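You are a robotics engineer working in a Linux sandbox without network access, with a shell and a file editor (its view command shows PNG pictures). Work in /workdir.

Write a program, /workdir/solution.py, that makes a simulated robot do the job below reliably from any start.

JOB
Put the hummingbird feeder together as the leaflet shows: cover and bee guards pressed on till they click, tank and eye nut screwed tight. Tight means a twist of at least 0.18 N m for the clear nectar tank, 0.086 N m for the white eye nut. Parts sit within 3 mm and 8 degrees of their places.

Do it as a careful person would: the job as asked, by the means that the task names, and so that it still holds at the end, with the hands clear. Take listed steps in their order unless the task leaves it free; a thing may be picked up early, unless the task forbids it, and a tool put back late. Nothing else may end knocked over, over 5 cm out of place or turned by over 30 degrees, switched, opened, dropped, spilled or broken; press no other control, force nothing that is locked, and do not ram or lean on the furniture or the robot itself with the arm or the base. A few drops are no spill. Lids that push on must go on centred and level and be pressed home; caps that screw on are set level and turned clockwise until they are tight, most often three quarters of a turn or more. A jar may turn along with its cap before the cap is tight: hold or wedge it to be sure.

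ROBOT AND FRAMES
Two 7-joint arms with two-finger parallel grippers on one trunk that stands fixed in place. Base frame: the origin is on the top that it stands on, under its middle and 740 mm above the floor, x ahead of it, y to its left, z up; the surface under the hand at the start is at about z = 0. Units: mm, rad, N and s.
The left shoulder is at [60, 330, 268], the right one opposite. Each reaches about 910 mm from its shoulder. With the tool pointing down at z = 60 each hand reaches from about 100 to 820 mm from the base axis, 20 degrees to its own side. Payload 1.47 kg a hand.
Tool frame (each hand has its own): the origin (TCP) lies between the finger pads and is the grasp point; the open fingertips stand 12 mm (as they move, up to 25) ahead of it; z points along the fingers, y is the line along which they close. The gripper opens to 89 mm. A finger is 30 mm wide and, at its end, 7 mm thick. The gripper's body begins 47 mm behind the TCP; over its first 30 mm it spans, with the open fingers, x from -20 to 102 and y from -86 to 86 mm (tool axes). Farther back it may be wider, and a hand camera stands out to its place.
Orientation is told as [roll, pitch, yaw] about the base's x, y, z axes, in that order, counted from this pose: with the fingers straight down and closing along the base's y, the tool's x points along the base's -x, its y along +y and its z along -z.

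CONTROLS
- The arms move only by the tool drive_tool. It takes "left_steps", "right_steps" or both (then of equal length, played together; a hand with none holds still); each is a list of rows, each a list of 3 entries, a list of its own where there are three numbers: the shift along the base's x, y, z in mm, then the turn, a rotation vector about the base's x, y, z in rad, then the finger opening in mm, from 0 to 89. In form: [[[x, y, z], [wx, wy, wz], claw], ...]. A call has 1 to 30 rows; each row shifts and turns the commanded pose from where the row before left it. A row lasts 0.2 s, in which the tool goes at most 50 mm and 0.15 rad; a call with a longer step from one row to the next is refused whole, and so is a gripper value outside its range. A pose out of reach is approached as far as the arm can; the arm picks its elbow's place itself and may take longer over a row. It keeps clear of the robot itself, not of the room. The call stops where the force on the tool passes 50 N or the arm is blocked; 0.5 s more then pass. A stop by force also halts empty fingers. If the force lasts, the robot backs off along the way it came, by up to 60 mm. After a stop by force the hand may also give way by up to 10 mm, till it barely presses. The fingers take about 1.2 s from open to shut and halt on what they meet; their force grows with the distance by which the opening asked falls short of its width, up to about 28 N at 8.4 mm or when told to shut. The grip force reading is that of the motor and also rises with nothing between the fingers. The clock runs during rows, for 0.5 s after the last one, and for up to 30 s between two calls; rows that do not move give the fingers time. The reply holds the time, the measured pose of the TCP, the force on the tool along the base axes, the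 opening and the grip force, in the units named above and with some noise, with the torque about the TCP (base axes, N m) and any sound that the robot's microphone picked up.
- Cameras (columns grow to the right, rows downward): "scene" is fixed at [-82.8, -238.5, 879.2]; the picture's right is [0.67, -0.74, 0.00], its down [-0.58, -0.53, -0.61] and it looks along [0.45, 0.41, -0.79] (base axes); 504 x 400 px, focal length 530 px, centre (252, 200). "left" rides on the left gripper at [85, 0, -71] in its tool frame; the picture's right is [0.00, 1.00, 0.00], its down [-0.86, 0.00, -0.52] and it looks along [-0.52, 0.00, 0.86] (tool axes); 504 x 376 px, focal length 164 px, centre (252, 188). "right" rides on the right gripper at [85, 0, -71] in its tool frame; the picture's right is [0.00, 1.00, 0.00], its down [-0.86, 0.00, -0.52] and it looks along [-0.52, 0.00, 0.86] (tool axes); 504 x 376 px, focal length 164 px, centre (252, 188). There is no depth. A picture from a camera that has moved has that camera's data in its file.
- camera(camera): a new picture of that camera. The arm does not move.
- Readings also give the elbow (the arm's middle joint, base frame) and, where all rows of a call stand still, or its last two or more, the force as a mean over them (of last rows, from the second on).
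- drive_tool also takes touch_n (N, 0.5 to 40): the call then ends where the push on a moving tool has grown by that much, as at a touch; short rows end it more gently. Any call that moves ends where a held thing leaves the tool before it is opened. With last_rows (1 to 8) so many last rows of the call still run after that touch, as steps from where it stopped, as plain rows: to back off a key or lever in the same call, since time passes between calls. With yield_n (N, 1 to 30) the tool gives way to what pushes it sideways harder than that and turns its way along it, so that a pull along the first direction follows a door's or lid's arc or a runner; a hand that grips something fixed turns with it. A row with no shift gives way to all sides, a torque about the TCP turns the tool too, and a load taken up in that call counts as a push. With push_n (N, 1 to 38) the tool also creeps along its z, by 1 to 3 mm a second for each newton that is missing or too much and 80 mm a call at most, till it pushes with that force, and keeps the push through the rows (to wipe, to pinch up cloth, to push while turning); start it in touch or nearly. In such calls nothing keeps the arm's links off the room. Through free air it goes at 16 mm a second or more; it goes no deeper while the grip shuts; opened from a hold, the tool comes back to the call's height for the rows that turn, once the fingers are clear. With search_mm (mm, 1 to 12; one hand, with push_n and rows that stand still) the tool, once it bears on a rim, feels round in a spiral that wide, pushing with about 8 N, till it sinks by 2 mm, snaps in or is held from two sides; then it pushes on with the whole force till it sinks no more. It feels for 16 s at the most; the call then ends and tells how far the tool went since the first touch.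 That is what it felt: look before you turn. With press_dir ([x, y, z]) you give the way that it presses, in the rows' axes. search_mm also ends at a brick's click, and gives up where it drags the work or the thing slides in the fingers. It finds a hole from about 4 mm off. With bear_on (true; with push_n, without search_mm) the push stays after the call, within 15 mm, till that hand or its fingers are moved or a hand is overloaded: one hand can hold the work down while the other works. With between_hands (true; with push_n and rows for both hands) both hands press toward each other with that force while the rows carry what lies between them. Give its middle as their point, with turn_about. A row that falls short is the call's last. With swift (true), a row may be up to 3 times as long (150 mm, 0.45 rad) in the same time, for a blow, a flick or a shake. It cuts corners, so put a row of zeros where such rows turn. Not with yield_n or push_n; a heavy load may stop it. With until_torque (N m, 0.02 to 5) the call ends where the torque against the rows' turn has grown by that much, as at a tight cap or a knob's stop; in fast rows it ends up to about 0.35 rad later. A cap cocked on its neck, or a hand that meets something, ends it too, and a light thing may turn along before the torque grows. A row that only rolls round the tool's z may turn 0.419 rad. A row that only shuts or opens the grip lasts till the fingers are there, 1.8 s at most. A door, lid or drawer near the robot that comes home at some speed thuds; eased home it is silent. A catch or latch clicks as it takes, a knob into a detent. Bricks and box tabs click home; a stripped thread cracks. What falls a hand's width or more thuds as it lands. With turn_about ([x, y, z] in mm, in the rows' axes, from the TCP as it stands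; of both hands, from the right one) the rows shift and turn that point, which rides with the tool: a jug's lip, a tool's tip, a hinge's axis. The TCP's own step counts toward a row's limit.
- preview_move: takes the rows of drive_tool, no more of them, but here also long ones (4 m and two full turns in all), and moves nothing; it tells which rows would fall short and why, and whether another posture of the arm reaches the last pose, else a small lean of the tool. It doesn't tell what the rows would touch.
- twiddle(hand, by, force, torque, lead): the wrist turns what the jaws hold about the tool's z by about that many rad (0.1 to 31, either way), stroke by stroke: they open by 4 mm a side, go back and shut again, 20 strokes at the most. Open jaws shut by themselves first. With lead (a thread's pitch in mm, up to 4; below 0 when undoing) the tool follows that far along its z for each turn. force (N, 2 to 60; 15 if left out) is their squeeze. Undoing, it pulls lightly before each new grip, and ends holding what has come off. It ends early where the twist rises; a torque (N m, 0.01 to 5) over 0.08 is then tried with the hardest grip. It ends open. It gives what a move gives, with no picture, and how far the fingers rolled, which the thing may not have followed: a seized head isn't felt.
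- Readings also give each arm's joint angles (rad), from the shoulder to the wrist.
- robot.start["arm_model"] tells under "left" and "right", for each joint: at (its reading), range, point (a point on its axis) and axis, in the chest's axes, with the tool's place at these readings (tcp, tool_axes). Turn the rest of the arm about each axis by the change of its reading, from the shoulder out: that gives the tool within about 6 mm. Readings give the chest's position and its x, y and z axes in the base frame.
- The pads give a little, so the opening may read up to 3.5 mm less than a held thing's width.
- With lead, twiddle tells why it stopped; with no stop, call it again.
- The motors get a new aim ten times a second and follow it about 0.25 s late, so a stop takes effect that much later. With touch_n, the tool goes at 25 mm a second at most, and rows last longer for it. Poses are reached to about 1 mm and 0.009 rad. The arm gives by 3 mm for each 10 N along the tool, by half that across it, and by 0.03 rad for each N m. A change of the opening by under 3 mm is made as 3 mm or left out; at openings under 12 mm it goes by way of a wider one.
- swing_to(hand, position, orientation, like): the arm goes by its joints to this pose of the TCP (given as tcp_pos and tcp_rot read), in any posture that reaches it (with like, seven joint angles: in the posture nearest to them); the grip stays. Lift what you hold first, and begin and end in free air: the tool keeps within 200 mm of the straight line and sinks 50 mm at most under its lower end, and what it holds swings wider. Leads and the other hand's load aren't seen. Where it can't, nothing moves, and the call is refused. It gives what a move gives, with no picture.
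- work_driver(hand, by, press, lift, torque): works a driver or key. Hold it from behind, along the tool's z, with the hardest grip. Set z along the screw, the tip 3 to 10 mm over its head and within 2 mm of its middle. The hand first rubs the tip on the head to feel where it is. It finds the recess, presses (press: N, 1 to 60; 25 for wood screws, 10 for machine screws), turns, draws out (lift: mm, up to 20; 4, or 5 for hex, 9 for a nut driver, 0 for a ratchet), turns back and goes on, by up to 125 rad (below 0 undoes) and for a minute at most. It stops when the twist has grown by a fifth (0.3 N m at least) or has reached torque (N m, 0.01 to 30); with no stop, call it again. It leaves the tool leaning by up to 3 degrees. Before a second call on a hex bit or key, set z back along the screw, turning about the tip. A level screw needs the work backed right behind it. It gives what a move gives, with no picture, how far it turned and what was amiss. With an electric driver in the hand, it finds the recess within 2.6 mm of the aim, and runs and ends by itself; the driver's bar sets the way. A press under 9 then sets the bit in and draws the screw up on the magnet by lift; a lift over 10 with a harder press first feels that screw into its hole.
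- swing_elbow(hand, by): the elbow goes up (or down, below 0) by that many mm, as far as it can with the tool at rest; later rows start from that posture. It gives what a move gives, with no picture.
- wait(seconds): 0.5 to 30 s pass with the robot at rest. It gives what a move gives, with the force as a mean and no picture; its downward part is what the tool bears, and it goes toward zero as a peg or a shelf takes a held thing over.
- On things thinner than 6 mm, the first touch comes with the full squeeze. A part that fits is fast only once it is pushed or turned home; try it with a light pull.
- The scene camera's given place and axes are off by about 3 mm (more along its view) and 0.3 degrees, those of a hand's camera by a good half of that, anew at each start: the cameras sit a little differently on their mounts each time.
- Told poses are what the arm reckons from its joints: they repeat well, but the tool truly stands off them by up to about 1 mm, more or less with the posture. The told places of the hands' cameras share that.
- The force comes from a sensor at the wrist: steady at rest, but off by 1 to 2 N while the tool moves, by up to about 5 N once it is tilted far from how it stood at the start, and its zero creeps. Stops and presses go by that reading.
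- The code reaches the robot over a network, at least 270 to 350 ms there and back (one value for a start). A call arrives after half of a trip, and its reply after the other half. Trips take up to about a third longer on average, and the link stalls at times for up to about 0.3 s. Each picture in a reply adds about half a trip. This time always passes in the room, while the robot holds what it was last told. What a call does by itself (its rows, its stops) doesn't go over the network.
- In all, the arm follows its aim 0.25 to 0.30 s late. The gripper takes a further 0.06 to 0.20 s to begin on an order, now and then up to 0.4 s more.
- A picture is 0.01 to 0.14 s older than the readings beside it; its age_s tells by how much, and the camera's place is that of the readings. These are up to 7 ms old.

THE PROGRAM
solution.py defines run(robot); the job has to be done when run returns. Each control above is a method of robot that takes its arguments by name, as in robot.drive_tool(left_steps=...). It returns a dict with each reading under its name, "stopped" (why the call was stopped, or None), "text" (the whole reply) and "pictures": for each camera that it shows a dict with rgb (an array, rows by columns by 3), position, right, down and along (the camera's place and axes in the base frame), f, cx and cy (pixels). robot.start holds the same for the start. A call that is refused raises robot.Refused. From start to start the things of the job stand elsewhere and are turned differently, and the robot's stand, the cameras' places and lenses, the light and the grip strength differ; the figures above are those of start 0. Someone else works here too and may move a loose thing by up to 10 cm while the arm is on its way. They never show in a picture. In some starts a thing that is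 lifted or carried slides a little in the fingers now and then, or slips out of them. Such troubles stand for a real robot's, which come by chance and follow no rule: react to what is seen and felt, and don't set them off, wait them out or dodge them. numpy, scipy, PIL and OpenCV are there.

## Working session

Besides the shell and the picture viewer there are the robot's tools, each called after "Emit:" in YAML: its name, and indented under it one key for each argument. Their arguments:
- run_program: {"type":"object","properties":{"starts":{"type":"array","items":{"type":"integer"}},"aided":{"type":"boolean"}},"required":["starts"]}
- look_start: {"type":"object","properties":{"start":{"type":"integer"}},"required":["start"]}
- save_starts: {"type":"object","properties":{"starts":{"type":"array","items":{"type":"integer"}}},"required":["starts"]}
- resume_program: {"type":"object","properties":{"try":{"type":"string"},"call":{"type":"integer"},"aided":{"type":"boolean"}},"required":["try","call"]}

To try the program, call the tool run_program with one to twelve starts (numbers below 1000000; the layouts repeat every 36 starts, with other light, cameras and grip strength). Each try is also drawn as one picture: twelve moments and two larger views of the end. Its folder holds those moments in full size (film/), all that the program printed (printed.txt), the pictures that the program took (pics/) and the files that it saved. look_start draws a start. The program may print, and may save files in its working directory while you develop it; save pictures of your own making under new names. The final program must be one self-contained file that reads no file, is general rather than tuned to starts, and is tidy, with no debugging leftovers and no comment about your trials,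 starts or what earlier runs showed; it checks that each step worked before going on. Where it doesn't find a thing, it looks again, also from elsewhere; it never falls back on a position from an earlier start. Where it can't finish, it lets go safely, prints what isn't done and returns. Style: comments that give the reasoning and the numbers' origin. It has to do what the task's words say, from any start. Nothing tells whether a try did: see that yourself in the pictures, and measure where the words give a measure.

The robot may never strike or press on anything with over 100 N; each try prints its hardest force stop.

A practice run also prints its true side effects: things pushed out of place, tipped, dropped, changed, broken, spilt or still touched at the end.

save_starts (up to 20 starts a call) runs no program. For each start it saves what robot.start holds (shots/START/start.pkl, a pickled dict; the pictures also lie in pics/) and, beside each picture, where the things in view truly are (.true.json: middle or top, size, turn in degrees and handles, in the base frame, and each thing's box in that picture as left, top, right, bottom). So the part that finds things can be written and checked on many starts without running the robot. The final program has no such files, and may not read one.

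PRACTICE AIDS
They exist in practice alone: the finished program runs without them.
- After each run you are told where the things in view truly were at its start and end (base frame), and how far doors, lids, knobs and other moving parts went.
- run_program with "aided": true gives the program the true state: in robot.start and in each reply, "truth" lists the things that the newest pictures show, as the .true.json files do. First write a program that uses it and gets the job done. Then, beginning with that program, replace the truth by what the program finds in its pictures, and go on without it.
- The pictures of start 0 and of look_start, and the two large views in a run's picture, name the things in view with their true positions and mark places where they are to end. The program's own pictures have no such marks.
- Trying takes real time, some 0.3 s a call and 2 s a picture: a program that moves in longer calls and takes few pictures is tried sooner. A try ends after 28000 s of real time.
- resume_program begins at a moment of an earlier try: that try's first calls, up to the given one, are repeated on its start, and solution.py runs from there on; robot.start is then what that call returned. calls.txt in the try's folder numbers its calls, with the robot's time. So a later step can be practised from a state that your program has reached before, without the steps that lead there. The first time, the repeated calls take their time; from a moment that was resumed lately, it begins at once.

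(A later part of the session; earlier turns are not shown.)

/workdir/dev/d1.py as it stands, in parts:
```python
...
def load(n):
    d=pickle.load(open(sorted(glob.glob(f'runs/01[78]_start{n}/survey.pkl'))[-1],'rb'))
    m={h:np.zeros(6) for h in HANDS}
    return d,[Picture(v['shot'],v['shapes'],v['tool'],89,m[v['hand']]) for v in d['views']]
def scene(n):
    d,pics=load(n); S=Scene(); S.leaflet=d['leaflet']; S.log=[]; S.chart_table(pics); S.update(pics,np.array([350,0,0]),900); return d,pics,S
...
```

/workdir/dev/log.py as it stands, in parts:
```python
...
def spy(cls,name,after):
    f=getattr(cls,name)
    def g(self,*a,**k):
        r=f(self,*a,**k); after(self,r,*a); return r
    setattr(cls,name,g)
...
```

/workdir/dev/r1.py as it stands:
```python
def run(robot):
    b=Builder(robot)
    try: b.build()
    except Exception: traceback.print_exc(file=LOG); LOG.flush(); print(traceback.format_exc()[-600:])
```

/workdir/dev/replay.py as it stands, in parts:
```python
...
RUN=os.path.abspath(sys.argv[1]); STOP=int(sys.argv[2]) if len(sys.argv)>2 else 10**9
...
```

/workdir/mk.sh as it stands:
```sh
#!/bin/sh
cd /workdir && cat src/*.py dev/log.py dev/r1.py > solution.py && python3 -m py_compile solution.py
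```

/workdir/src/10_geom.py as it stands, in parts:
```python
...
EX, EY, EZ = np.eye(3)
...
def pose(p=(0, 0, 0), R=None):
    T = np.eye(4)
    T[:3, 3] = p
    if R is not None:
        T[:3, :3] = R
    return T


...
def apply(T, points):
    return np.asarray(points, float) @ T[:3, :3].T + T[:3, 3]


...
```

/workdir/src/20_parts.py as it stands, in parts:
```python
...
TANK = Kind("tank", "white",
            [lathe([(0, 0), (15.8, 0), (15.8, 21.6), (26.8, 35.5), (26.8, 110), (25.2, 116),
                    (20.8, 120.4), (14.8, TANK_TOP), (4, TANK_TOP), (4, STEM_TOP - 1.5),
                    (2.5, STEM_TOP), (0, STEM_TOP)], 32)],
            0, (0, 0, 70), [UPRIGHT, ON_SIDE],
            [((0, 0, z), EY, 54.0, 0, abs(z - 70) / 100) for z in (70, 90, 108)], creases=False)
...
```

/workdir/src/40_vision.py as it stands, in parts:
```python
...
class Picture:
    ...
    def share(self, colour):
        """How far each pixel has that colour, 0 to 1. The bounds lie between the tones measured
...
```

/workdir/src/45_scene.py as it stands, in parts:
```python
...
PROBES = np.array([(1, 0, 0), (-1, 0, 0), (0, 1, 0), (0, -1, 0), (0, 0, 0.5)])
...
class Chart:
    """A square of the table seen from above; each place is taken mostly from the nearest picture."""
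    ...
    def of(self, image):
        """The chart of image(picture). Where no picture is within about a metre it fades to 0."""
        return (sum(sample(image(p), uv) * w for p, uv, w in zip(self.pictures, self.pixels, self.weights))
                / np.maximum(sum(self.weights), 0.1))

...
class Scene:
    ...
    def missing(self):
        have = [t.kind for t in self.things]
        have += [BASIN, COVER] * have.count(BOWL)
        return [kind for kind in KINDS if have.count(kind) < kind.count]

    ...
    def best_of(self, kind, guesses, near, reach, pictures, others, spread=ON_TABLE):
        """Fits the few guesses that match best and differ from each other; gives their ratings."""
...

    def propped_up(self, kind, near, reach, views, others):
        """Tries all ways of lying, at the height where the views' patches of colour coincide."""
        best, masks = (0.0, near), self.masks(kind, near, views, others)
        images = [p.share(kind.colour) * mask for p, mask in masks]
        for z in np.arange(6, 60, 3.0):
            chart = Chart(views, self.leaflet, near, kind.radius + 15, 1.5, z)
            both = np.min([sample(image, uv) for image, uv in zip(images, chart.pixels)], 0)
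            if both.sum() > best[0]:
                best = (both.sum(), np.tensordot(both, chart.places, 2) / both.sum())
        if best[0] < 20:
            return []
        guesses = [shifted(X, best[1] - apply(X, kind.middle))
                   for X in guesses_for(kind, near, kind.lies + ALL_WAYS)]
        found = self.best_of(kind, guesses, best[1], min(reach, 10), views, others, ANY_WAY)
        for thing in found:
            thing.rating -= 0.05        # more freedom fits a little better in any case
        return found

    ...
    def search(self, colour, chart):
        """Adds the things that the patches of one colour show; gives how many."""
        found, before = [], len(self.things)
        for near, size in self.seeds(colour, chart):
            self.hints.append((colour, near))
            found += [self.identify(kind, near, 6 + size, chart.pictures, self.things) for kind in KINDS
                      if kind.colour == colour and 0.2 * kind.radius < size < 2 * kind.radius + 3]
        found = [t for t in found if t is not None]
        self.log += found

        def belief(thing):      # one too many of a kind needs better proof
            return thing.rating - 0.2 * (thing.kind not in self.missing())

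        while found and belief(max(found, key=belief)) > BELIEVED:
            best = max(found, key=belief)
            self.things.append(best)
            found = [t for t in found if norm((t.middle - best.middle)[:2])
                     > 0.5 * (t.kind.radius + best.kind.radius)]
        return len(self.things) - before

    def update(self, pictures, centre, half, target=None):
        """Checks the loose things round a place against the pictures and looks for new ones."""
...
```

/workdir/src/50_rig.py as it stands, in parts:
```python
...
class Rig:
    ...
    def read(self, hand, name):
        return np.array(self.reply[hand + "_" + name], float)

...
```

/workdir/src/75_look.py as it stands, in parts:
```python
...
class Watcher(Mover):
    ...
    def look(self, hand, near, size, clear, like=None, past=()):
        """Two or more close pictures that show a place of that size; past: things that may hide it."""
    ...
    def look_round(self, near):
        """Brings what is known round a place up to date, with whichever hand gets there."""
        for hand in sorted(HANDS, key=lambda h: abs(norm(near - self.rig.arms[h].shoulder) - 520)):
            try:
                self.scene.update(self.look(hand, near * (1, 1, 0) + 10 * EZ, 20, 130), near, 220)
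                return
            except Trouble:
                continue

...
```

```bash
cd /workdir && ls shots/0 shots/0/pics; python3 - <<'E'
import json,glob
for n in range(36):
    d={}
    for f in glob.glob(f'shots/{n}/pics/*.true.json'):
        j=json.load(open(f))
        j=j if isinstance(j,list) else j.get('things',j)
        for t in j:
            d[t['name']]=t
    if n==0:
        for k,v in d.items(): print(k,{a:b for a,b in v.items() if a!='name'})
    print(n,[(k,v.get('middle') or v.get('top'),v.get('size')) for k,v in d.items() if 'tank' in k or 'block' in k or 'stand' in k or 'holder' in k])
E
```

```text
shots/0:
pics
start.pkl

shots/0/pics:
000_left.json
000_left.png
000_left.true.json
000_right.json
000_right.png
000_right.true.json
000_scene.json
000_scene.png
000_scene.true.json
feeder basin {'centre': [456.0, 264.0, 12.0], 'size': [124.0, 124.0, 24.0], 'yaw': -98.0, 'tilt': 0, 'foot_top_z': [0.0, 24.0], 'box': [176, 142, 230, 192]}
green perch {'centre': [352.0, 195.0, 8.0], 'size': [42.0, 40.0, 26.0], 'yaw': 27.0, 'tilt': 21, 'foot_top_z': [-12.0, 27.0], 'box': [153, 111, 179, 135]}
white feeder flower {'centre': [362.0, -103.0, 6.0], 'size': [32.0, 33.0, 11.0], 'yaw': -8.0, 'tilt': 0, 'foot_top_z': [0.0, 11.0], 'box': [16, 119, 36, 135]}
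red rain hat {'centre': [375.0, 494.0, 15.0], 'size': [124.0, 124.0, 30.0], 'yaw': -174.0, 'tilt': 0, 'foot_top_z': [0.0, 30.0], 'box': [276, 101, 333, 159]}
green ant moat {'centre': [497.0, 514.0, 11.0], 'size': [46.0, 44.0, 22.0], 'yaw': 164.0, 'tilt': 0, 'foot_top_z': [0.0, 22.0], 'box': [295, 174, 315, 192]}
feeder cover {'centre': [178.0, 534.0, 16.0], 'size': [166.0, 166.0, 31.0], 'yaw': 60.0, 'tilt': 0, 'foot_top_z': [0.0, 31.0], 'box': [306, 0, 394, 64]}
yellow bee guard {'centre': [457.0, -160.0, 8.0], 'size': [16.0, 16.0, 16.0], 'yaw': 108.0, 'tilt': 0, 'foot_top_z': [0.0, 16.0], 'box': [25, 164, 38, 171]}
0 []
1 []
2 []
3 [('clear nectar tank', None, [54.0, 54.0, 169.0])]
4 []
5 []
6 []
7 []
8 [('clear nectar tank', None, [54.0, 54.0, 169.0])]
9 [('clear nectar tank', None, [54.0, 54.0, 169.0])]
10 []
11 []
12 []
13 []
14 []
15 []
16 []
17 []
18 []
19 [('clear nectar tank', None, [54.0, 54.0, 169.0])]
20 []
21 [('clear nectar tank', None, [54.0, 54.0, 169.0])]
22 [('clear nectar tank', None, [54.0, 54.0, 169.0])]
23 [('clear nectar tank', None, [54.0, 54.0, 169.0])]
24 []
25 []
26 []
27 [('clear nectar tank', None, [54.0, 54.0, 169.0])]
28 []
29 []
30 []
31 []
32 [('clear nectar tank', None, [54.0, 54.0, 169.0])]
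33 []
34 [('clear nectar tank', None, [54.0, 54.0, 169.0])]
35 [('clear nectar tank', None, [54.0, 54.0, 169.0])]
```

```bash
cd /workdir && python3 - <<'E'
p='src/45_scene.py'; s=open(p).read()
s=s.replace('''    def propped_up(self''','''    def standing_tank(self, near, pictures):
        """A standing tank is so tall that its patch on the chart lies far from its foot. It
        stands on the table or, 5 mm higher, in the wooden block."""
        X = pose((near[0], near[1], 3))
        near = apply(X, TANK.middle)
        views = self.views(near + 0.5 * TANK.radius * PROBES, pictures, self.things)
        return self.best_of(TANK, [X], near, 180, views, self.things, (5, 5, 3, 0.02, 0.02, 0.01)) if views else []

    def propped_up(self''')
s=s.replace('''size < 2 * kind.radius + 3]
''','''size < 2 * kind.radius + 3]
            if colour == "white" and size > 20 and TANK in self.missing():
                found += self.standing_tank(near, chart.pictures)
''')
open(p,'w').write(s)
E
python3 dev/replay.py runs/019_start0 100000 "
print(open('/tmp/rp/notes.txt').read())
for t in b.scene.log:
    if t.kind in (TANK,BLOCK): print(t.kind.name, show(t.X), round(t.rating,2), t.marks)
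print(b.scene.hints)
"
```

```text
replay ended: eof
#56 16s survey ['tank'] bar0:0.82 blo0:0.31 hat0:0.94 cov0:0.84 bas0:0.59 flo0:0.62 flo0:0.64 flo0:0.60 nut1:0.54 flo0:0.52 moa0:0.88 per0:0.54 per0:0.47 per0:0.43 per0:0.37 gua0:0.83 gua1:0.53 gua1:0.51 gua0:0.47
#56 16s plan cover [174.2 534.2   1.2] yaw 59.4 tilt 0.2 left Seat cost 0.88 w 42.0 lean 8>8 to [453. 265.  15.]
#71 17s mount left [ 0.65  1.85  1.03 -1.59 -0.66 -0.74] 0.83 5 [455.8 263.3  -0. ] yaw -5.3 tilt 0.1
#71 17s plan cover [174.2 534.2   1.2] yaw 59.4 tilt 0.2 left Seat cost 0.58 w 42.0 lean 8>8 to [453. 265.  15.]

wooden block [236.1 -11.9   1. ] yaw 2.5 tilt 1.1 0.17 (0.53, 0.32, 3)
wooden block [360.4 643.5   1.3] yaw 83.0 tilt 1.7 0.31 (0.45, 0.7, 2)
tank [389.6 528.8   4.1] yaw -0.0 tilt 1.3 0.07 (0.25, 0.26, 3)
tank [373.6 678.5  26.5] yaw -117.3 tilt 89.8 0.17 (0.52, 0.34, 3)
tank [373.6 678.5  26.5] yaw -117.3 tilt 89.8 0.17 (0.52, 0.34, 3)
wooden block [297.7 672.1  -0.4] yaw 29.6 tilt 0.1 0.05 (0.25, 0.2, 2)
tank [393.9 638.5  26.9] yaw -7.5 tilt 90.2 0.14 (0.51, 0.28, 2)
tank [380.8 636.4   1.5] yaw -0.0 tilt 0.3 0.1 (0.48, 0.21, 2)
[('wood', array([241.8 , 675.68,  10.  ])), ('wood', array([305.21, 703.46,  10.  ])), ('white', array([294.47, 683.4 ,  10.  ]))]
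```

```bash
cd /workdir && python3 dev/replay.py runs/019_start0 56 "
pics=frame('survey')['pictures'] if frame('survey') else None
" ; cat > /tmp/q.py <<'E'
import pickle
f=open(RUN+'/record.pkl','rb')
E
python3 - <<'E'
import re
s=open('/workdir/dev/log.py').read()
if 'PICS' not in s:
    s+='''
PICS=[]
spy(Rig,'picture',lambda s,r,*a:(PICS.append(r),setattr(r,'call',NC[0]),len(PICS)>24 and PICS.pop(0)))
'''
    open('/workdir/dev/log.py','w').write(s)
E
python3 dev/replay.py runs/019_start0 56 "
X=pose((360.4,643.5,5))
v=b.scene.views(apply(X,TANK.middle)+0.5*TANK.radius*PROBES,PICS,[])
print([(p.call,p.eye) for p in v])
im=overlay(v,[(TANK,X),(BLOCK,pose((360.4,643.5,0),rot(EZ*83*DEG)))],path=None)
sh=[]
for p in v:
    q=Picture.__new__(Picture); q.__dict__.update(p.__dict__); q.rgb=np.dstack([p.share('wood'),p.share('white'),p.open_view(b.scene.leaflet)*.3])*255; sh.append(q)
cv2.imwrite('v/a.png',np.r_[im,overlay(sh,[(TANK,X)],path=None)])
t=b.scene.rate(TANK,X,v,[]); print(t.marks,show(t.X))
"
```

```text
replay ended: stop
replay ended: stop
[(54, array([380. , 594.5, 209.9])), (56, array([446. , 648.2, 210.7]))]
(0.8, 0.63, 2) [358.1 644.8   2.9] yaw -0.9 tilt 1.1
```

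View /workdir/v/a.png

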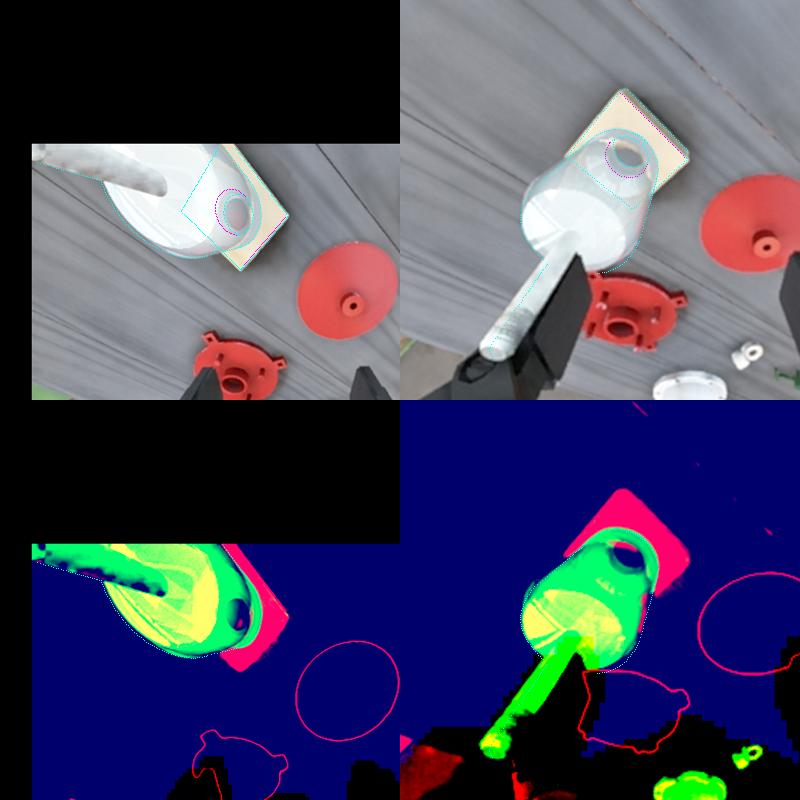

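```bash
cd /workdir && python3 - <<'E'
p='src/45_scene.py'; s=open(p).read()
a=s.index("    def standing_tank"); b=s.index("    def propped_up")
s=s[:a]+'''    def standing_tank(self, near, pictures):
        """A standing tank is so tall that its patch on the chart lies far from its foot, which is
        where charts at several heights agree. It stands on the table or 5 mm higher, in the block."""
        charts = [Chart(pictures, self.leaflet, near, 200, 4.0, z) for z in (40, 75, 110)]
        white = np.min([chart.of(lambda p: p.share("white")) for chart in charts], 0)
        x, y, _ = charts[0].places.reshape(-1, 3)[cv2.blur(white, (9, 9)).argmax()]
        X = pose((x, y, 3))
        near = apply(X, TANK.middle)
        views = self.views(near + 0.5 * TANK.radius * PROBES, pictures, self.things)
        return self.best_of(TANK, [X], near, 20, views, self.things, (5, 5, 3, 0.02, 0.02, 0.01)) if views else []

'''+s[b:]
open(p,'w').write(s)
p='src/75_look.py'; s=open(p).read()
s=s.replace('''                self.scene.update(self.look(hand, near * (1, 1, 0) + 10 * EZ, 20, 130), near, 220)''','''                self.scene.update(self.look(hand, near * (1, 1, 0) + 10 * EZ, 20, clear), near, 220)''')
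s=s.replace('''with whichever hand gets there."""
''','''with whichever hand gets there."""
        clear = 240 if TANK in self.scene.missing() else 130      # it may stand there, 175 mm tall
''')
open(p,'w').write(s)
E
python3 dev/replay.py runs/019_start0 100000 "
print(open('/tmp/rp/notes.txt').read())
for t in b.scene.log:
    if t.kind in (TANK,BLOCK): print(t.kind.name, show(t.X), round(t.rating,2), t.marks)
print(b.scene.hints)
"; ./mk.sh
```

```text
replay ended: diverged at 47: preview_move vs camera
#46 13s TROUBLE the right hand did not arrive (out of reach)

wooden block [236.1 -11.9   1. ] yaw 2.5 tilt 1.1 0.17 (0.53, 0.32, 3)
wooden block [359.  643.7   0.5] yaw 82.6 tilt 0.8 0.31 (0.45, 0.69, 3)
tank [373.6 678.5  26.5] yaw -117.3 tilt 89.8 0.17 (0.52, 0.34, 3)
tank [373.6 678.5  26.5] yaw -117.3 tilt 89.8 0.17 (0.52, 0.34, 3)
[('white', array([ 423.35, -314.13,   10.  ])), ('white', array([380.12, 594.6 ,  10.  ]))]
```

```bash
cd /workdir && python3 dev/replay.py runs/019_start0 100000 "
pics=frame('survey')['pictures']; S=b.scene
near=np.array([380.,594,10])
charts = [Chart(pics, S.leaflet, near, 200, 4.0, z) for z in (40, 75, 110)]
ims=[c.of(lambda p: p.share('white')) for c in charts]; w=np.min(ims,0)
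print(charts[0].places.reshape(-1, 3)[cv2.blur(w, (9, 9)).argmax()])
top=cv2.resize(np.concatenate(ims+[w],1),None,fx=3,fy=3)*255
X=pose((358.1,644.8,4))
v=S.views(apply(X,TANK.middle)+0.5*TANK.radius*PROBES,pics,S.things); print([(p.call,p.eye) for p in v])
im=overlay(v,[(TANK,X)],path=None)
sh=[]
for p in v:
    q=Picture.__new__(Picture); q.__dict__.update(p.__dict__); q.rgb=np.dstack([p.share('wood'),p.share('white'),p.open_view(b.scene.leaflet)*.3])*255; sh.append(q)
im=np.r_[im,overlay(sh,[(TANK,X)],path=None)]
im=np.pad(im,((0,0),(0,1200-im.shape[1]),(0,0)))
cv2.imwrite('v/a.png',np.r_[np.dstack([top]*3),im])
t=S.rate(TANK,X,v,S.things); print(t.marks,show(t.X))
print(S.seeds('white',Chart(pics,S.leaflet,TABLE_MIDDLE,900,3.0)))
"
```

```text
replay ended: diverged at 47: preview_move vs camera
[360. 634.  40.]
[(9, array([325.8, 710.3, 370.2])), (12, array([393.5, 805.9, 402.6])), (18, array([522.8, 370.8, 371. ]))]
(0.81, 0.61, 3) [357.7 645.2   5.1] yaw -22.0 tilt 1.1
[(array([ 423.35, -314.13,   10.  ]), 9.423823971471327), (array([380.12, 594.6 ,  10.  ]), 18.847647942942654)][ WARN:0@13.915] global loadsave.cpp:1063 imwrite_ Unsupported depth image for selected encoder is fallbacked to CV_8U.
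```

View /workdir/v/a.png

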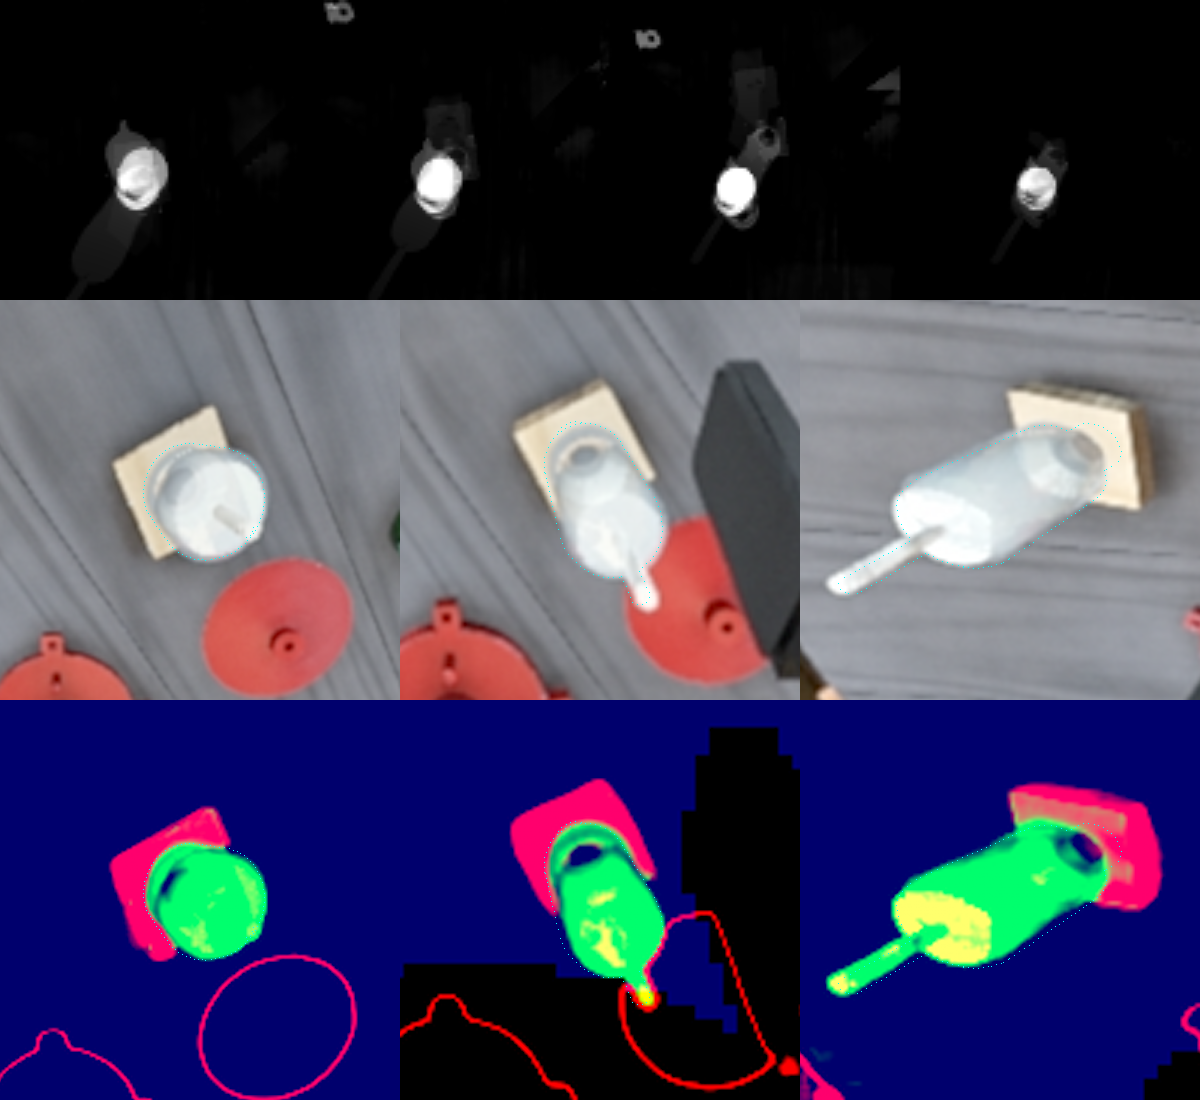

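```bash
cd /workdir && sed -i 's/if colour == "white" and size > 20 and TANK in self.missing():/if colour in ("white", "wood") and size > 12 and TANK in self.missing():/' src/45_scene.py && python3 dev/replay.py runs/019_start0 100000 "
print(open('/tmp/rp/notes.txt').read())
for t in b.scene.log:
    if t.kind in (TANK,BLOCK): print(t.kind.name, show(t.X), round(t.rating,2), t.marks)
print(b.scene.hints)
"; ./mk.sh
```

```text
replay ended: diverged at 47: drive_tool vs camera
#44 12s survey [] bar0:0.82 tan0:0.46 hat0:0.78 cov0:0.72 bas0:0.59 flo0:0.62 flo0:0.61 flo0:0.57 nut1:0.54 flo0:0.52 moa0:0.70 per0:0.54 per0:0.47 per0:0.43 per0:0.37 gua1:0.60 gua1:0.53 gua1:0.51 gua0:0.47 blo0:0.59
#44 13s plan cover [175.5 533.1  -0.8] yaw 59.8 tilt 0.3 left Seat cost 1.11 w 42.0 lean 7>8 to [453. 265.  15.]

wooden block [236.1 -11.9   1. ] yaw 2.5 tilt 1.1 0.17 (0.53, 0.32, 3)
tank [705.6  27.7   2.2] yaw -0.0 tilt 0.6 0.1 (0.32, 0.32, 2)
tank [688.8  27.8  -1.1] yaw 0.0 tilt 1.5 0.09 (0.3, 0.29, 2)
tank [357.6 646.4   5.2] yaw -0.0 tilt 1.5 0.44 (0.76, 0.58, 3)
wooden block [359.  643.7   0.5] yaw 82.6 tilt 0.8 0.31 (0.45, 0.69, 3)
tank [357.8 646.7   5.1] yaw 0.0 tilt 1.5 0.46 (0.76, 0.6, 3)
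wooden block [360.7 642.9  -2.1] yaw 83.8 tilt 0.8 0.59 (0.74, 0.8, 2)
[('white', array([ 423.35, -314.13,   10.  ]))]
```

Emit:
run_program:
  starts: [0]

```text
start 0: the program ran to its end; ended at 268 s after 177 calls; force stops 0; side effects: none; picture: runs/020_start0/film.png
truly, at the start (base frame, mm): feeder basin middle [456.0, 264.0, 12.0], turned -98.0 degrees; green perch middle [55.0, 174.0, 8.0], turned -32.0 degrees; white feeder flower middle [473.0, 60.0, 6.0], turned 11.0 degrees; green perch middle [206.0, 243.0, 8.0], turned 144.0 degrees; white feeder flower middle [557.0, -33.0, 6.0], turned 31.0 degrees; green perch middle [362.0, 53.0, 8.0], turned -136.0 degrees; white feeder flower middle [427.0, -98.0, 6.0], turned 12.0 degrees; green perch middle [352.0, 195.0, 8.0], turned 27.0 degrees; white feeder flower middle [362.0, -103.0, 6.0], turned -8.0 degrees; red rain hat middle [375.0, 494.0, 15.0], turned -174.0 degrees; green ant moat middle [497.0, 514.0, 11.0], turned 164.0 degrees; feeder cover middle [178.0, 534.0, 16.0], turned 60.0 degrees; yellow bee guard middle [503.0, -26.0, 8.0], turned -118.0 degrees; yellow bee guard middle [423.0, -26.0, 8.0], turned 19.0 degrees; yellow bee guard middle [319.0, -52.0, 8.0], turned 162.0 degrees; yellow bee guard middle [457.0, -160.0, 8.0], turned 108.0 degrees
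truly, at the end (base frame, mm): feeder basin middle [459.0, 262.0, 12.0], turned -98.0 degrees; green perch middle [55.0, 174.0, 8.0], turned -32.0 degrees; white feeder flower middle [473.0, 60.0, 6.0], turned 11.0 degrees; green perch middle [206.0, 243.0, 8.0], turned 144.0 degrees; white feeder flower middle [557.0, -33.0, 6.0], turned 31.0 degrees; green perch middle [428.0, 178.0, 29.0], turned -111.0 degrees; white feeder flower middle [427.0, -98.0, 6.0], turned 12.0 degrees; green perch middle [489.0, 347.0, 29.0], turned 70.0 degrees; white feeder flower middle [362.0, -103.0, 6.0], turned -8.0 degrees; red rain hat middle [375.0, 494.0, 15.0], turned -174.0 degrees; green ant moat middle [497.0, 514.0, 11.0], turned 164.0 degrees; feeder cover middle [459.0, 262.0, 32.0], turned -20.0 degrees; yellow bee guard middle [503.0, -26.0, 8.0], turned -118.0 degrees; yellow bee guard middle [423.0, -26.0, 8.0], turned 19.0 degrees; yellow bee guard middle [319.0, -52.0, 8.0], turned 162.0 degrees; yellow bee guard middle [457.0, -160.0, 8.0], turned 108.0 degrees
Traceback (most recent call last):
  File "solution.py", line 2337, in run
    try: b.build()
         ~~~~~~~^^
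  File "solution.py", line 2280, in build
    self.advance(step)
    ~~~~~~~~~~~~^^^^^^
  File "solution.py", line 2267, in advance
    plan = self.fetch(step.kind, step)
  File "solution.py", line 2031, in fetch
    self.calibrate(plan.hand, self.base())
    ~~~~~~~~~~~~~~^^^^^^^^^^^^^^^^^^^^^^^^
  File "solution.py", line 1841, in calibrate
    raise Trouble(f"the {hand} camera could not be calibrated")
<run_path>.Trouble: the right camera could not be calibrated
```

```bash
cd /workdir && cat runs/020_start0/notes.txt; sed -n '60,200p' runs/020_start0/log.txt | grep -v '^[0-9]* pre . $' | grep -v '^[0-9]* cam' | cut -c1-210 | tail -75
```

```text
#44 51s survey [] bar0:0.77 tan0:0.47 hat0:0.76 cov0:0.73 bas0:0.58 flo0:0.62 flo0:0.61 flo0:0.56 nut1:0.55 flo0:0.50 moa0:0.69 per0:0.50 per0:0.48 per0:0.42 per0:0.31 gua0:0.52 gua1:0.51 gua0:0.47 gua0:0.43 blo0:0.59
#44 52s plan cover [175.3 533.   -1.1] yaw 60.0 tilt 0.5 left Seat cost 1.11 w 42.0 lean 8>8 to [453. 264.  14.]
#63 77s mount left [ 0.36  1.95  0.94 -1.11  0.63 -0.22] 0.86 5 [455.8 263.2   0. ] yaw -1.9 tilt 0.0
#63 78s plan cover [175.3 533.   -1.1] yaw 60.0 tilt 0.5 left Seat cost 0.61 w 42.0 lean 8>8 to [453. 264.  14.]
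#69 83s inspect cover True [177.4 533.5   0.4] yaw 59.8 tilt 0.2 (0.96, 0.95, 2) 20
#69 84s plan cover [177.4 533.5   0.4] yaw 59.8 tilt 0.2 left Seat cost 0.57 w 42.0 lean 8>8 to [453. 264.  14.]
#81 98s held cover [ 0.39 -0.13 -0.1 ] [-0.16  0.04  0.23] 0.91
#83 100s held cover [ 0.55  0.56 -0.45] [0.04 0.07 0.3 ] 0.75
#90 112s touch cover 2.02
#91 114s press 15 1.52 []
#92 117s press 22 1.02 []
#93 119s press 30 -0.58 ['snap']
#100 125s feeder covered basin [460.  261.1  16.3] yaw -110.5 tilt 0.1 0.97
#100 126s plan perch [338.8 191.1  14.4] yaw 28.5 tilt 20.5 left Seat cost 1.01 w 13.0 lean 20>0 to [486. 331.  28.]
#105 131s inspect perch True [339.3 188.8  13.2] yaw 27.6 tilt 20.4 (0.74, 0.94, 2) 19
#105 131s plan perch [339.3 188.8  13.2] yaw 27.6 tilt 20.4 left Seat cost 1.01 w 13.0 lean 20>0 to [486. 331.  28.]
#119 144s held perch [-1.57  0.17  1.01] [ 0.02 -1.97  0.38] 0.76
#121 145s held perch [-1.52 -0.11  2.22] [-0.06 -0.02  0.1 ] 0.84
#121 145s feeder covered basin [459.7 261.1  16.2] yaw -110.5 tilt 0.1 0.94
#129 155s touch perch 1.57
#136 160s feeder covered basin [459.2 261.2  16.3] yaw -110.9 tilt 0.2 0.92
#136 160s seated perch [-0.26 -0.13  0.25] 0.49 0.99
#136 161s plan perch [371.7  62.8  12.9] yaw -135.3 tilt 19.9 left Seat cost 1.02 w 13.0 lean 20>0 to [432. 191.  28.]
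#141 167s inspect perch True [371.4  62.3  12.6] yaw -135.5 tilt 19.4 (0.74, 0.9, 2) 19
#141 168s plan perch [371.4  62.3  12.6] yaw -135.5 tilt 19.4 left Seat cost 1.02 w 13.0 lean 19>0 to [432. 191.  28.]
#157 181s held perch [1.06 0.06 0.94] [-0.04  0.47  0.1 ] 0.75
#159 183s held perch [-0.65  0.3   0.23] [ 0.07 -4.41  0.07] 0.78
#159 183s feeder covered basin [459.3 261.2  16.2] yaw -110.9 tilt 0.1 0.96
#167 192s touch perch 0.48
#174 197s feeder covered basin [459.  262.   16.2] yaw -109.8 tilt 0.0 0.91
#174 197s seated perch [-0.53 -0.38 -2.51] 2.81 0.99
#174 197s plan perch [216.8 235.9  12.2] yaw 145.4 tilt 21.5 right Seat cost 3.84 w 13.0 lean 1>23 to [530. 237.  28.]
#177 202s mount right [0. 0. 0. 0. 0. 0.] 0.00 0 [459. 262.  16.] yaw -109.8 tilt 0.0
#177 202s TROUBLE the right camera could not be calibrated
94 dri l 1  p [457.8, 262.8, 53.5] r [-0.   -0.12  2.79] F [-5.8, 0.6, 28.3] Tz -0.03 op 41.9 sw -2 q7 -0.106 
95 dri l 1  p [457.5, 262.9, 53.4] r [ 0.   -0.12  2.79] F [0.2, -0.2, 0.1] Tz -0.02 op 54.4 sw -2 q7 -0.106 
96 dri l 2  p [456.2, 261.9, 67.2] r [-0.   -0.13  2.79] F [-0.1, 0.1, 0.3] Tz -0.01 op 54.4 sw -2 q7 -0.112 
97 dri l 3  p [390.4, 288.4, 101.5] r [-0.   -0.13  2.79] F [-0.1, -0.1, 0.4] Tz -0.01 op 89.0 sw 2 q7 -0.218 
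99 dri l 3  p [470.6, 257.8, 101.6] r [-0.   -0.13  2.79] F [0.2, -0.4, 0.4] Tz -0.01 op 89.0 sw -1 q7 -0.122 
#100 125s feeder covered basin [460.  261.1  16.3] yaw -110.5 tilt 0.1 0.97
#100 126s plan perch [338.8 191.1  14.4] yaw 28.5 tilt 20.5 left Seat cost 1.01 w 13.0 lean 20>0 to [486. 331.  28.]
102 dri l 11  p [299.4, 169.1, 79.9] r [-0.   -0.36 -2.64] F [0.6, 0.0, 0.7] Tz -0.01 op 89.0 sw 3 q7 0.586 
104 dri l 3  p [373.5, 209.7, 78.4] r [-0.   -0.36 -2.64] F [0.4, -0.3, 0.3] Tz -0.02 op 89.0 sw 0 q7 0.527 
#105 131s inspect perch True [339.3 188.8  13.2] yaw 27.6 tilt 20.4 (0.74, 0.94, 2) 19
#105 131s plan perch [339.3 188.8  13.2] yaw 27.6 tilt 20.4 left Seat cost 1.01 w 13.0 lean 20>0 to [486. 331.  28.]
106 dri l 1  p [373.4, 209.7, 78.4] r [ 0.01 -0.36 -2.64] F [0.5, -0.4, 0.2] Tz -0.03 op 25.3 sw 0 q7 0.52 
107 dri l 1  p [353.5, 196.1, 55.1] r [-0.01 -0.35 -2.66] F [0.2, -0.4, 0.3] Tz -0.03 op 25.3 sw -1 q7 0.541 
108 dri l 1  p [353.3, 196.1, 55.2] r [-0.   -0.36 -2.66] F [0.6, -0.6, 0.4] Tz -0.05 op 25.3 sw -1 q7 0.532 
109 dri l 5 {'touch_n': 5} p [347.1, 193.4, 38.9] r [ 0.   -0.36 -2.67] F [0.2, -0.3, 0.2] Tz -0.02 op 25.3 sw -1 q7 0.513 
110 dri l 1  p [348.0, 192.6, 38.9] r [-0.01 -0.35 -2.65] F [0.4, -0.5, 0.1] Tz -0.03 op 25.3 sw -1 q7 0.539 
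111 dri l 1  p [347.9, 192.6, 38.8] r [-0.01 -0.35 -2.65] F [0.5, -0.6, 0.1] Tz -0.04 op 25.3 sw -1 q7 0.539 
112 dri l 1  p [347.9, 194.0, 39.8] r [ 0.01 -0.36 -2.67] F [0.4, -0.3, 0.4] Tz -0.03 op 25.3 sw -1 q7 0.513 
113 dri l 1  p [347.2, 193.5, 38.7] r [-0.01 -0.36 -2.66] F [0.4, -0.2, 0.3] Tz -0.02 op 25.3 sw -1 q7 0.529 
114 dri l 1  p [347.7, 192.6, 38.8] r [-0.01 -0.35 -2.65] F [0.6, -0.3, 0.6] Tz -0.03 op 25.3 sw -1 q7 0.539 
115 dri l 1  p [347.9, 192.8, 38.9] r [-0.01 -0.35 -2.66] F [0.5, -0.4, 0.7] Tz -0.03 op 12.8 sw -1 q7 0.536 
116 dri l 3  p [348.8, 193.6, 69.1] r [-0.01 -0.35 -2.66] F [0.5, -0.2, 0.2] Tz -0.02 op 12.8 sw 0 q7 0.546 
118 dri l 8  p [430.0, 181.5, 103.4] r [ 0.    0.   -1.93] F [0.8, -0.4, 0.4] Tz -0.01 op 12.8 sw 1 q7 1.585 
#119 144s held perch [-1.57  0.17  1.01] [ 0.02 -1.97  0.38] 0.76
120 dri l 3  p [460.3, 261.4, 103.5] r [ 0.    0.   -1.93] F [0.3, -0.5, 0.2] Tz -0.01 op 12.8 sw 0 q7 1.381 
#121 145s held perch [-1.52 -0.11  2.22] [-0.06 -0.02  0.1 ] 0.84
#121 145s feeder covered basin [459.7 261.1  16.2] yaw -110.5 tilt 0.1 0.94
123 dri l 5  p [486.5, 331.4, 74.5] r [-0.   -0.01 -1.93] F [0.2, -0.4, 0.2] Tz 0.0 op 12.8 sw -1 q7 1.223 
124 dri l 1  p [485.9, 330.8, 74.6] r [-0.01 -0.01 -1.93] F [0.6, 0.1, 0.5] Tz -0.01 op 12.8 sw -1 q7 1.223 
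125 dri l 1  p [486.0, 330.7, 74.7] r [ 0.    0.   -1.93] F [0.6, -0.1, 0.5] Tz 0.0 op 12.8 sw -1 q7 1.234 
126 dri l 1  p [485.8, 332.1, 73.2] r [ 0.    0.   -1.93] F [0.5, -0.3, 0.0] Tz 0.01 op 12.8 sw -1 q7 1.23 
127 dri l 1  p [486.0, 330.6, 74.4] r [-0.01 -0.01 -1.92] F [0.7, -0.3, 0.1] Tz 0.0 op 12.8 sw -1 q7 1.234 
128 dri l 1  p [486.2, 332.2, 74.8] r [ 0.    0.   -1.93] F [0.2, 0.0, 0.3] Tz -0.01 op 12.8 sw -1 q7 1.23 
129 dri l 17 {'touch_n': 3} p [485.9, 331.9, 57.0] r [ 0.    0.   -1.93] F [0.3, -0.5, 1.2] Tz 0.0 op 12.8 sw -1 q7 1.241 ['stopped in row 15 (left hand): touch']
#129 155s touch perch 1.57
130 dri l 1  p [485.9, 331.9, 56.9] r [ 0.    0.   -1.93] F [0.4, -0.3, 0.3] Tz -0.01 op 25.0 sw -1 q7 1.241 
131 dri l 2  p [486.3, 331.7, 74.7] r [ 0.    0.   -1.93] F [0.5, -0.4, 0.2] Tz -0.01 op 25.0 sw -1 q7 1.23 
133 dri l 7  p [429.2, 181.3, 101.1] r [ 0.    0.   -1.93] F [0.3, -0.1, 0.2] Tz -0.01 op 89.0 sw 1 q7 1.588 
135 dri l 3  p [460.0, 261.3, 102.5] r [-0.    0.   -1.93] F [0.5, -0.3, 0.2] Tz 0.0 op 89.0 sw 0 q7 1.379 
#136 160s feeder covered basin [459.2 261.2  16.3] yaw -110.9 tilt 0.2 0.92
#136 160s seated perch [-0.26 -0.13  0.25] 0.49 0.99
#136 161s plan perch [371.7  62.8  12.9] yaw -135.3 tilt 19.9 left Seat cost 1.02 w 13.0 lean 20>0 to [432. 191.  28.]
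138 dri l 30  p [403.4, 94.4, 78.7] r [ 0.   -0.35  0.78] F [0.5, 0.0, 0.4] Tz 0.01 op 89.0 sw -3 q7 -1.133 
140 dri l 3  p [344.6, 35.0, 78.2] r [ 0.   -0.35  0.78] F [0.4, -0.1, 0.5] Tz 0.01 op 89.0 sw -4 q7 -0.96 
#141 167s inspect perch True [371.4  62.3  12.6] yaw -135.5 tilt 19.4 (0.74, 0.9, 2) 19
#141 168s plan perch [371.4  62.3  12.6] yaw -135.5 tilt 19.4 left Seat cost 1.02 w 13.0 lean 19>0 to [432. 191.  28.]
142 dri l 1  p [345.0, 35.1, 78.2] r [ 0.   -0.35  0.78] F [0.5, -0.2, 0.4] Tz 0.02 op 25.0 sw -4 q7 -0.962 
143 dri l 1  p [359.9, 52.0, 54.8] r [ 0.01 -0.34  0.78] F [0.1, 0.0, 0.4] Tz 0.0 op 25.0 sw -5 q7 -0.948 
144 dri l 1  p [361.8, 51.9, 53.9] r [ 0.01 -0.34  0.78] F [0.3, -0.6, 0.3] Tz 0.02 op 25.0 sw -5 q7 -0.951 
145 dri l 1  p [361.0, 50.9, 55.2] r [ 0.01 -0.34  0.78] F [0.6, -0.6, 0.4] Tz 0.05 op 25.0 sw -5 q7 -0.951 
146 dri l 1  p [361.3, 52.6, 53.7] r [ 0.01 -0.34  0.78] F [0.4, -0.4, 0.2] Tz 0.02 op 25.0 sw -5 q7 -0.951 
147 dri l 1  p [360.8, 51.0, 55.0] r [ 0.01 -0.35  0.78] F [0.3, -0.5, 0.2] Tz 0.03 op 25.0 sw -5 q7 -0.932 
148 dri l 1  p [361.8, 51.7, 54.8] r [ 0.01 -0.34  0.78] F [0.8, -0.3, 0.0] Tz 0.03 op 25.0 sw -5 q7 -0.953 
149 dri l 5 {'touch_n': 5} p [364.2, 55.8, 38.9] r [ 0.01 -0.34  0.78] F [1.0, -0.4, 0.2] Tz 0.04 op 25.0 sw -6 q7 -0.908 
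150 dri l 1  p [365.3, 56.4, 37.6] r [ 0.01 -0.34  0.78] F [0.4, -0.2, 0.2] Tz 0.03 op 25.0 sw -6 q7 -0.899 
151 dri l 1  p [364.4, 55.4, 38.5] r [ 0.01 -0.34  0.77] F [0.0, -0.5, 0.0] Tz 0.01 op 25.0 sw -6 q7 -0.908 
152 dri l 1  p [365.4, 56.0, 38.5] r [ 0.01 -0.34  0.78] F [0.1, -0.3, 0.2] Tz 0.01 op 25.0 sw -6 q7 -0.909 
153 dri l 1  p [365.4, 55.8, 38.5] r [ 0.01 -0.34  0.78] F [0.4, -0.2, -0.1] Tz 0.02 op 13.1 sw -6 q7 -0.902 
154 dri l 2  p [365.4, 56.1, 68.7] r [ 0.01 -0.34  0.78] F [0.1, -0.4, -0.3] Tz 0.01 op 13.1 sw -4 q7 -1.004 
156 dri l 13  p [490.0, 341.2, 104.0] r [0.  0.  1.2] F [0.1, -0.4, 0.2] Tz 0.0 op 13.1 sw 0 q7 -1.96 
#157 181s held perch [1.06 0.06 0.94] [-0.04  0.47  0.1 ] 0.75
158 dri l 3  p [459.3, 260.2, 104.0] r [0.  0.  1.2] F [0.5, -0.6, 0.0] Tz 0.0 op 13.1 sw 0 q7 -1.775 
#159 183s held perch [-0.65  0.3   0.23] [ 0.07 -4.41  0.07] 0.78
#159 183s feeder covered basin [459.3 261.2  16.2] yaw -110.9 tilt 0.1 0.96
161 dri l 5  p [432.6, 192.3, 74.8] r [0.   0.01 1.2 ] F [0.3, -0.5, 0.1] Tz 0.0 op 13.1 sw -1 q7 -1.578 
162 dri l 1  p [432.3, 190.9, 74.1] r [-0.   -0.    1.21] F [0.3, -0.6, 0.0] Tz 0.0 op 13.1 sw -1 q7 -1.552 
163 dri l 1  p [433.2, 191.8, 75.3] r [0.   0.01 1.2 ] F [0.3, -0.3, 0.2] Tz 0.0 op 13.1 sw -1 q7 -1.578 
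164 dri l 1  p [432.3, 191.4, 74.0] r [-0.  -0.   1.2] F [0.6, -0.4, 0.3] Tz 0.0 op 13.1 sw -1 q7 -1.56 
165 dri l 1  p [432.2, 191.2, 75.0] r [0.   0.01 1.21] F [0.6, 0.1, -0.1] Tz 0.01 op 13.1 sw -1 q7 -1.566 
166 dri l 1  p [432.9, 191.7, 74.8] r [-0.  -0.   1.2] F [0.2, -0.3, 0.2] Tz 0.0 op 13.1 sw -1 q7 -1.567 
167 dri l 17 {'touch_n': 3} p [433.3, 191.9, 56.2] r [-0.  -0.   1.2] F [0.6, -0.2, 0.7] Tz 0.0 op 12.8 sw -2 q7 -1.543 ['stopped in row 15 (left hand): touch']
#167 192s touch perch 0.48
168 dri l 1  p [433.3, 191.9, 56.1] r [-0.  -0.   1.2] F [0.4, -0.3, -0.2] Tz 0.01 op 25.0 sw -2 q7 -1.545 
169 dri l 2  p [432.7, 191.9, 73.3] r [-0.  -0.   1.2] F [0.4, -0.3, 0.0] Tz 0.0 op 25.0 sw -1 q7 -1.567 
171 dri l 7  p [490.2, 340.5, 102.3] r [-0.   0.   1.2] F [0.6, -0.2, -0.1] Tz 0.02 op 89.0 sw 0 q7 -1.965 
```

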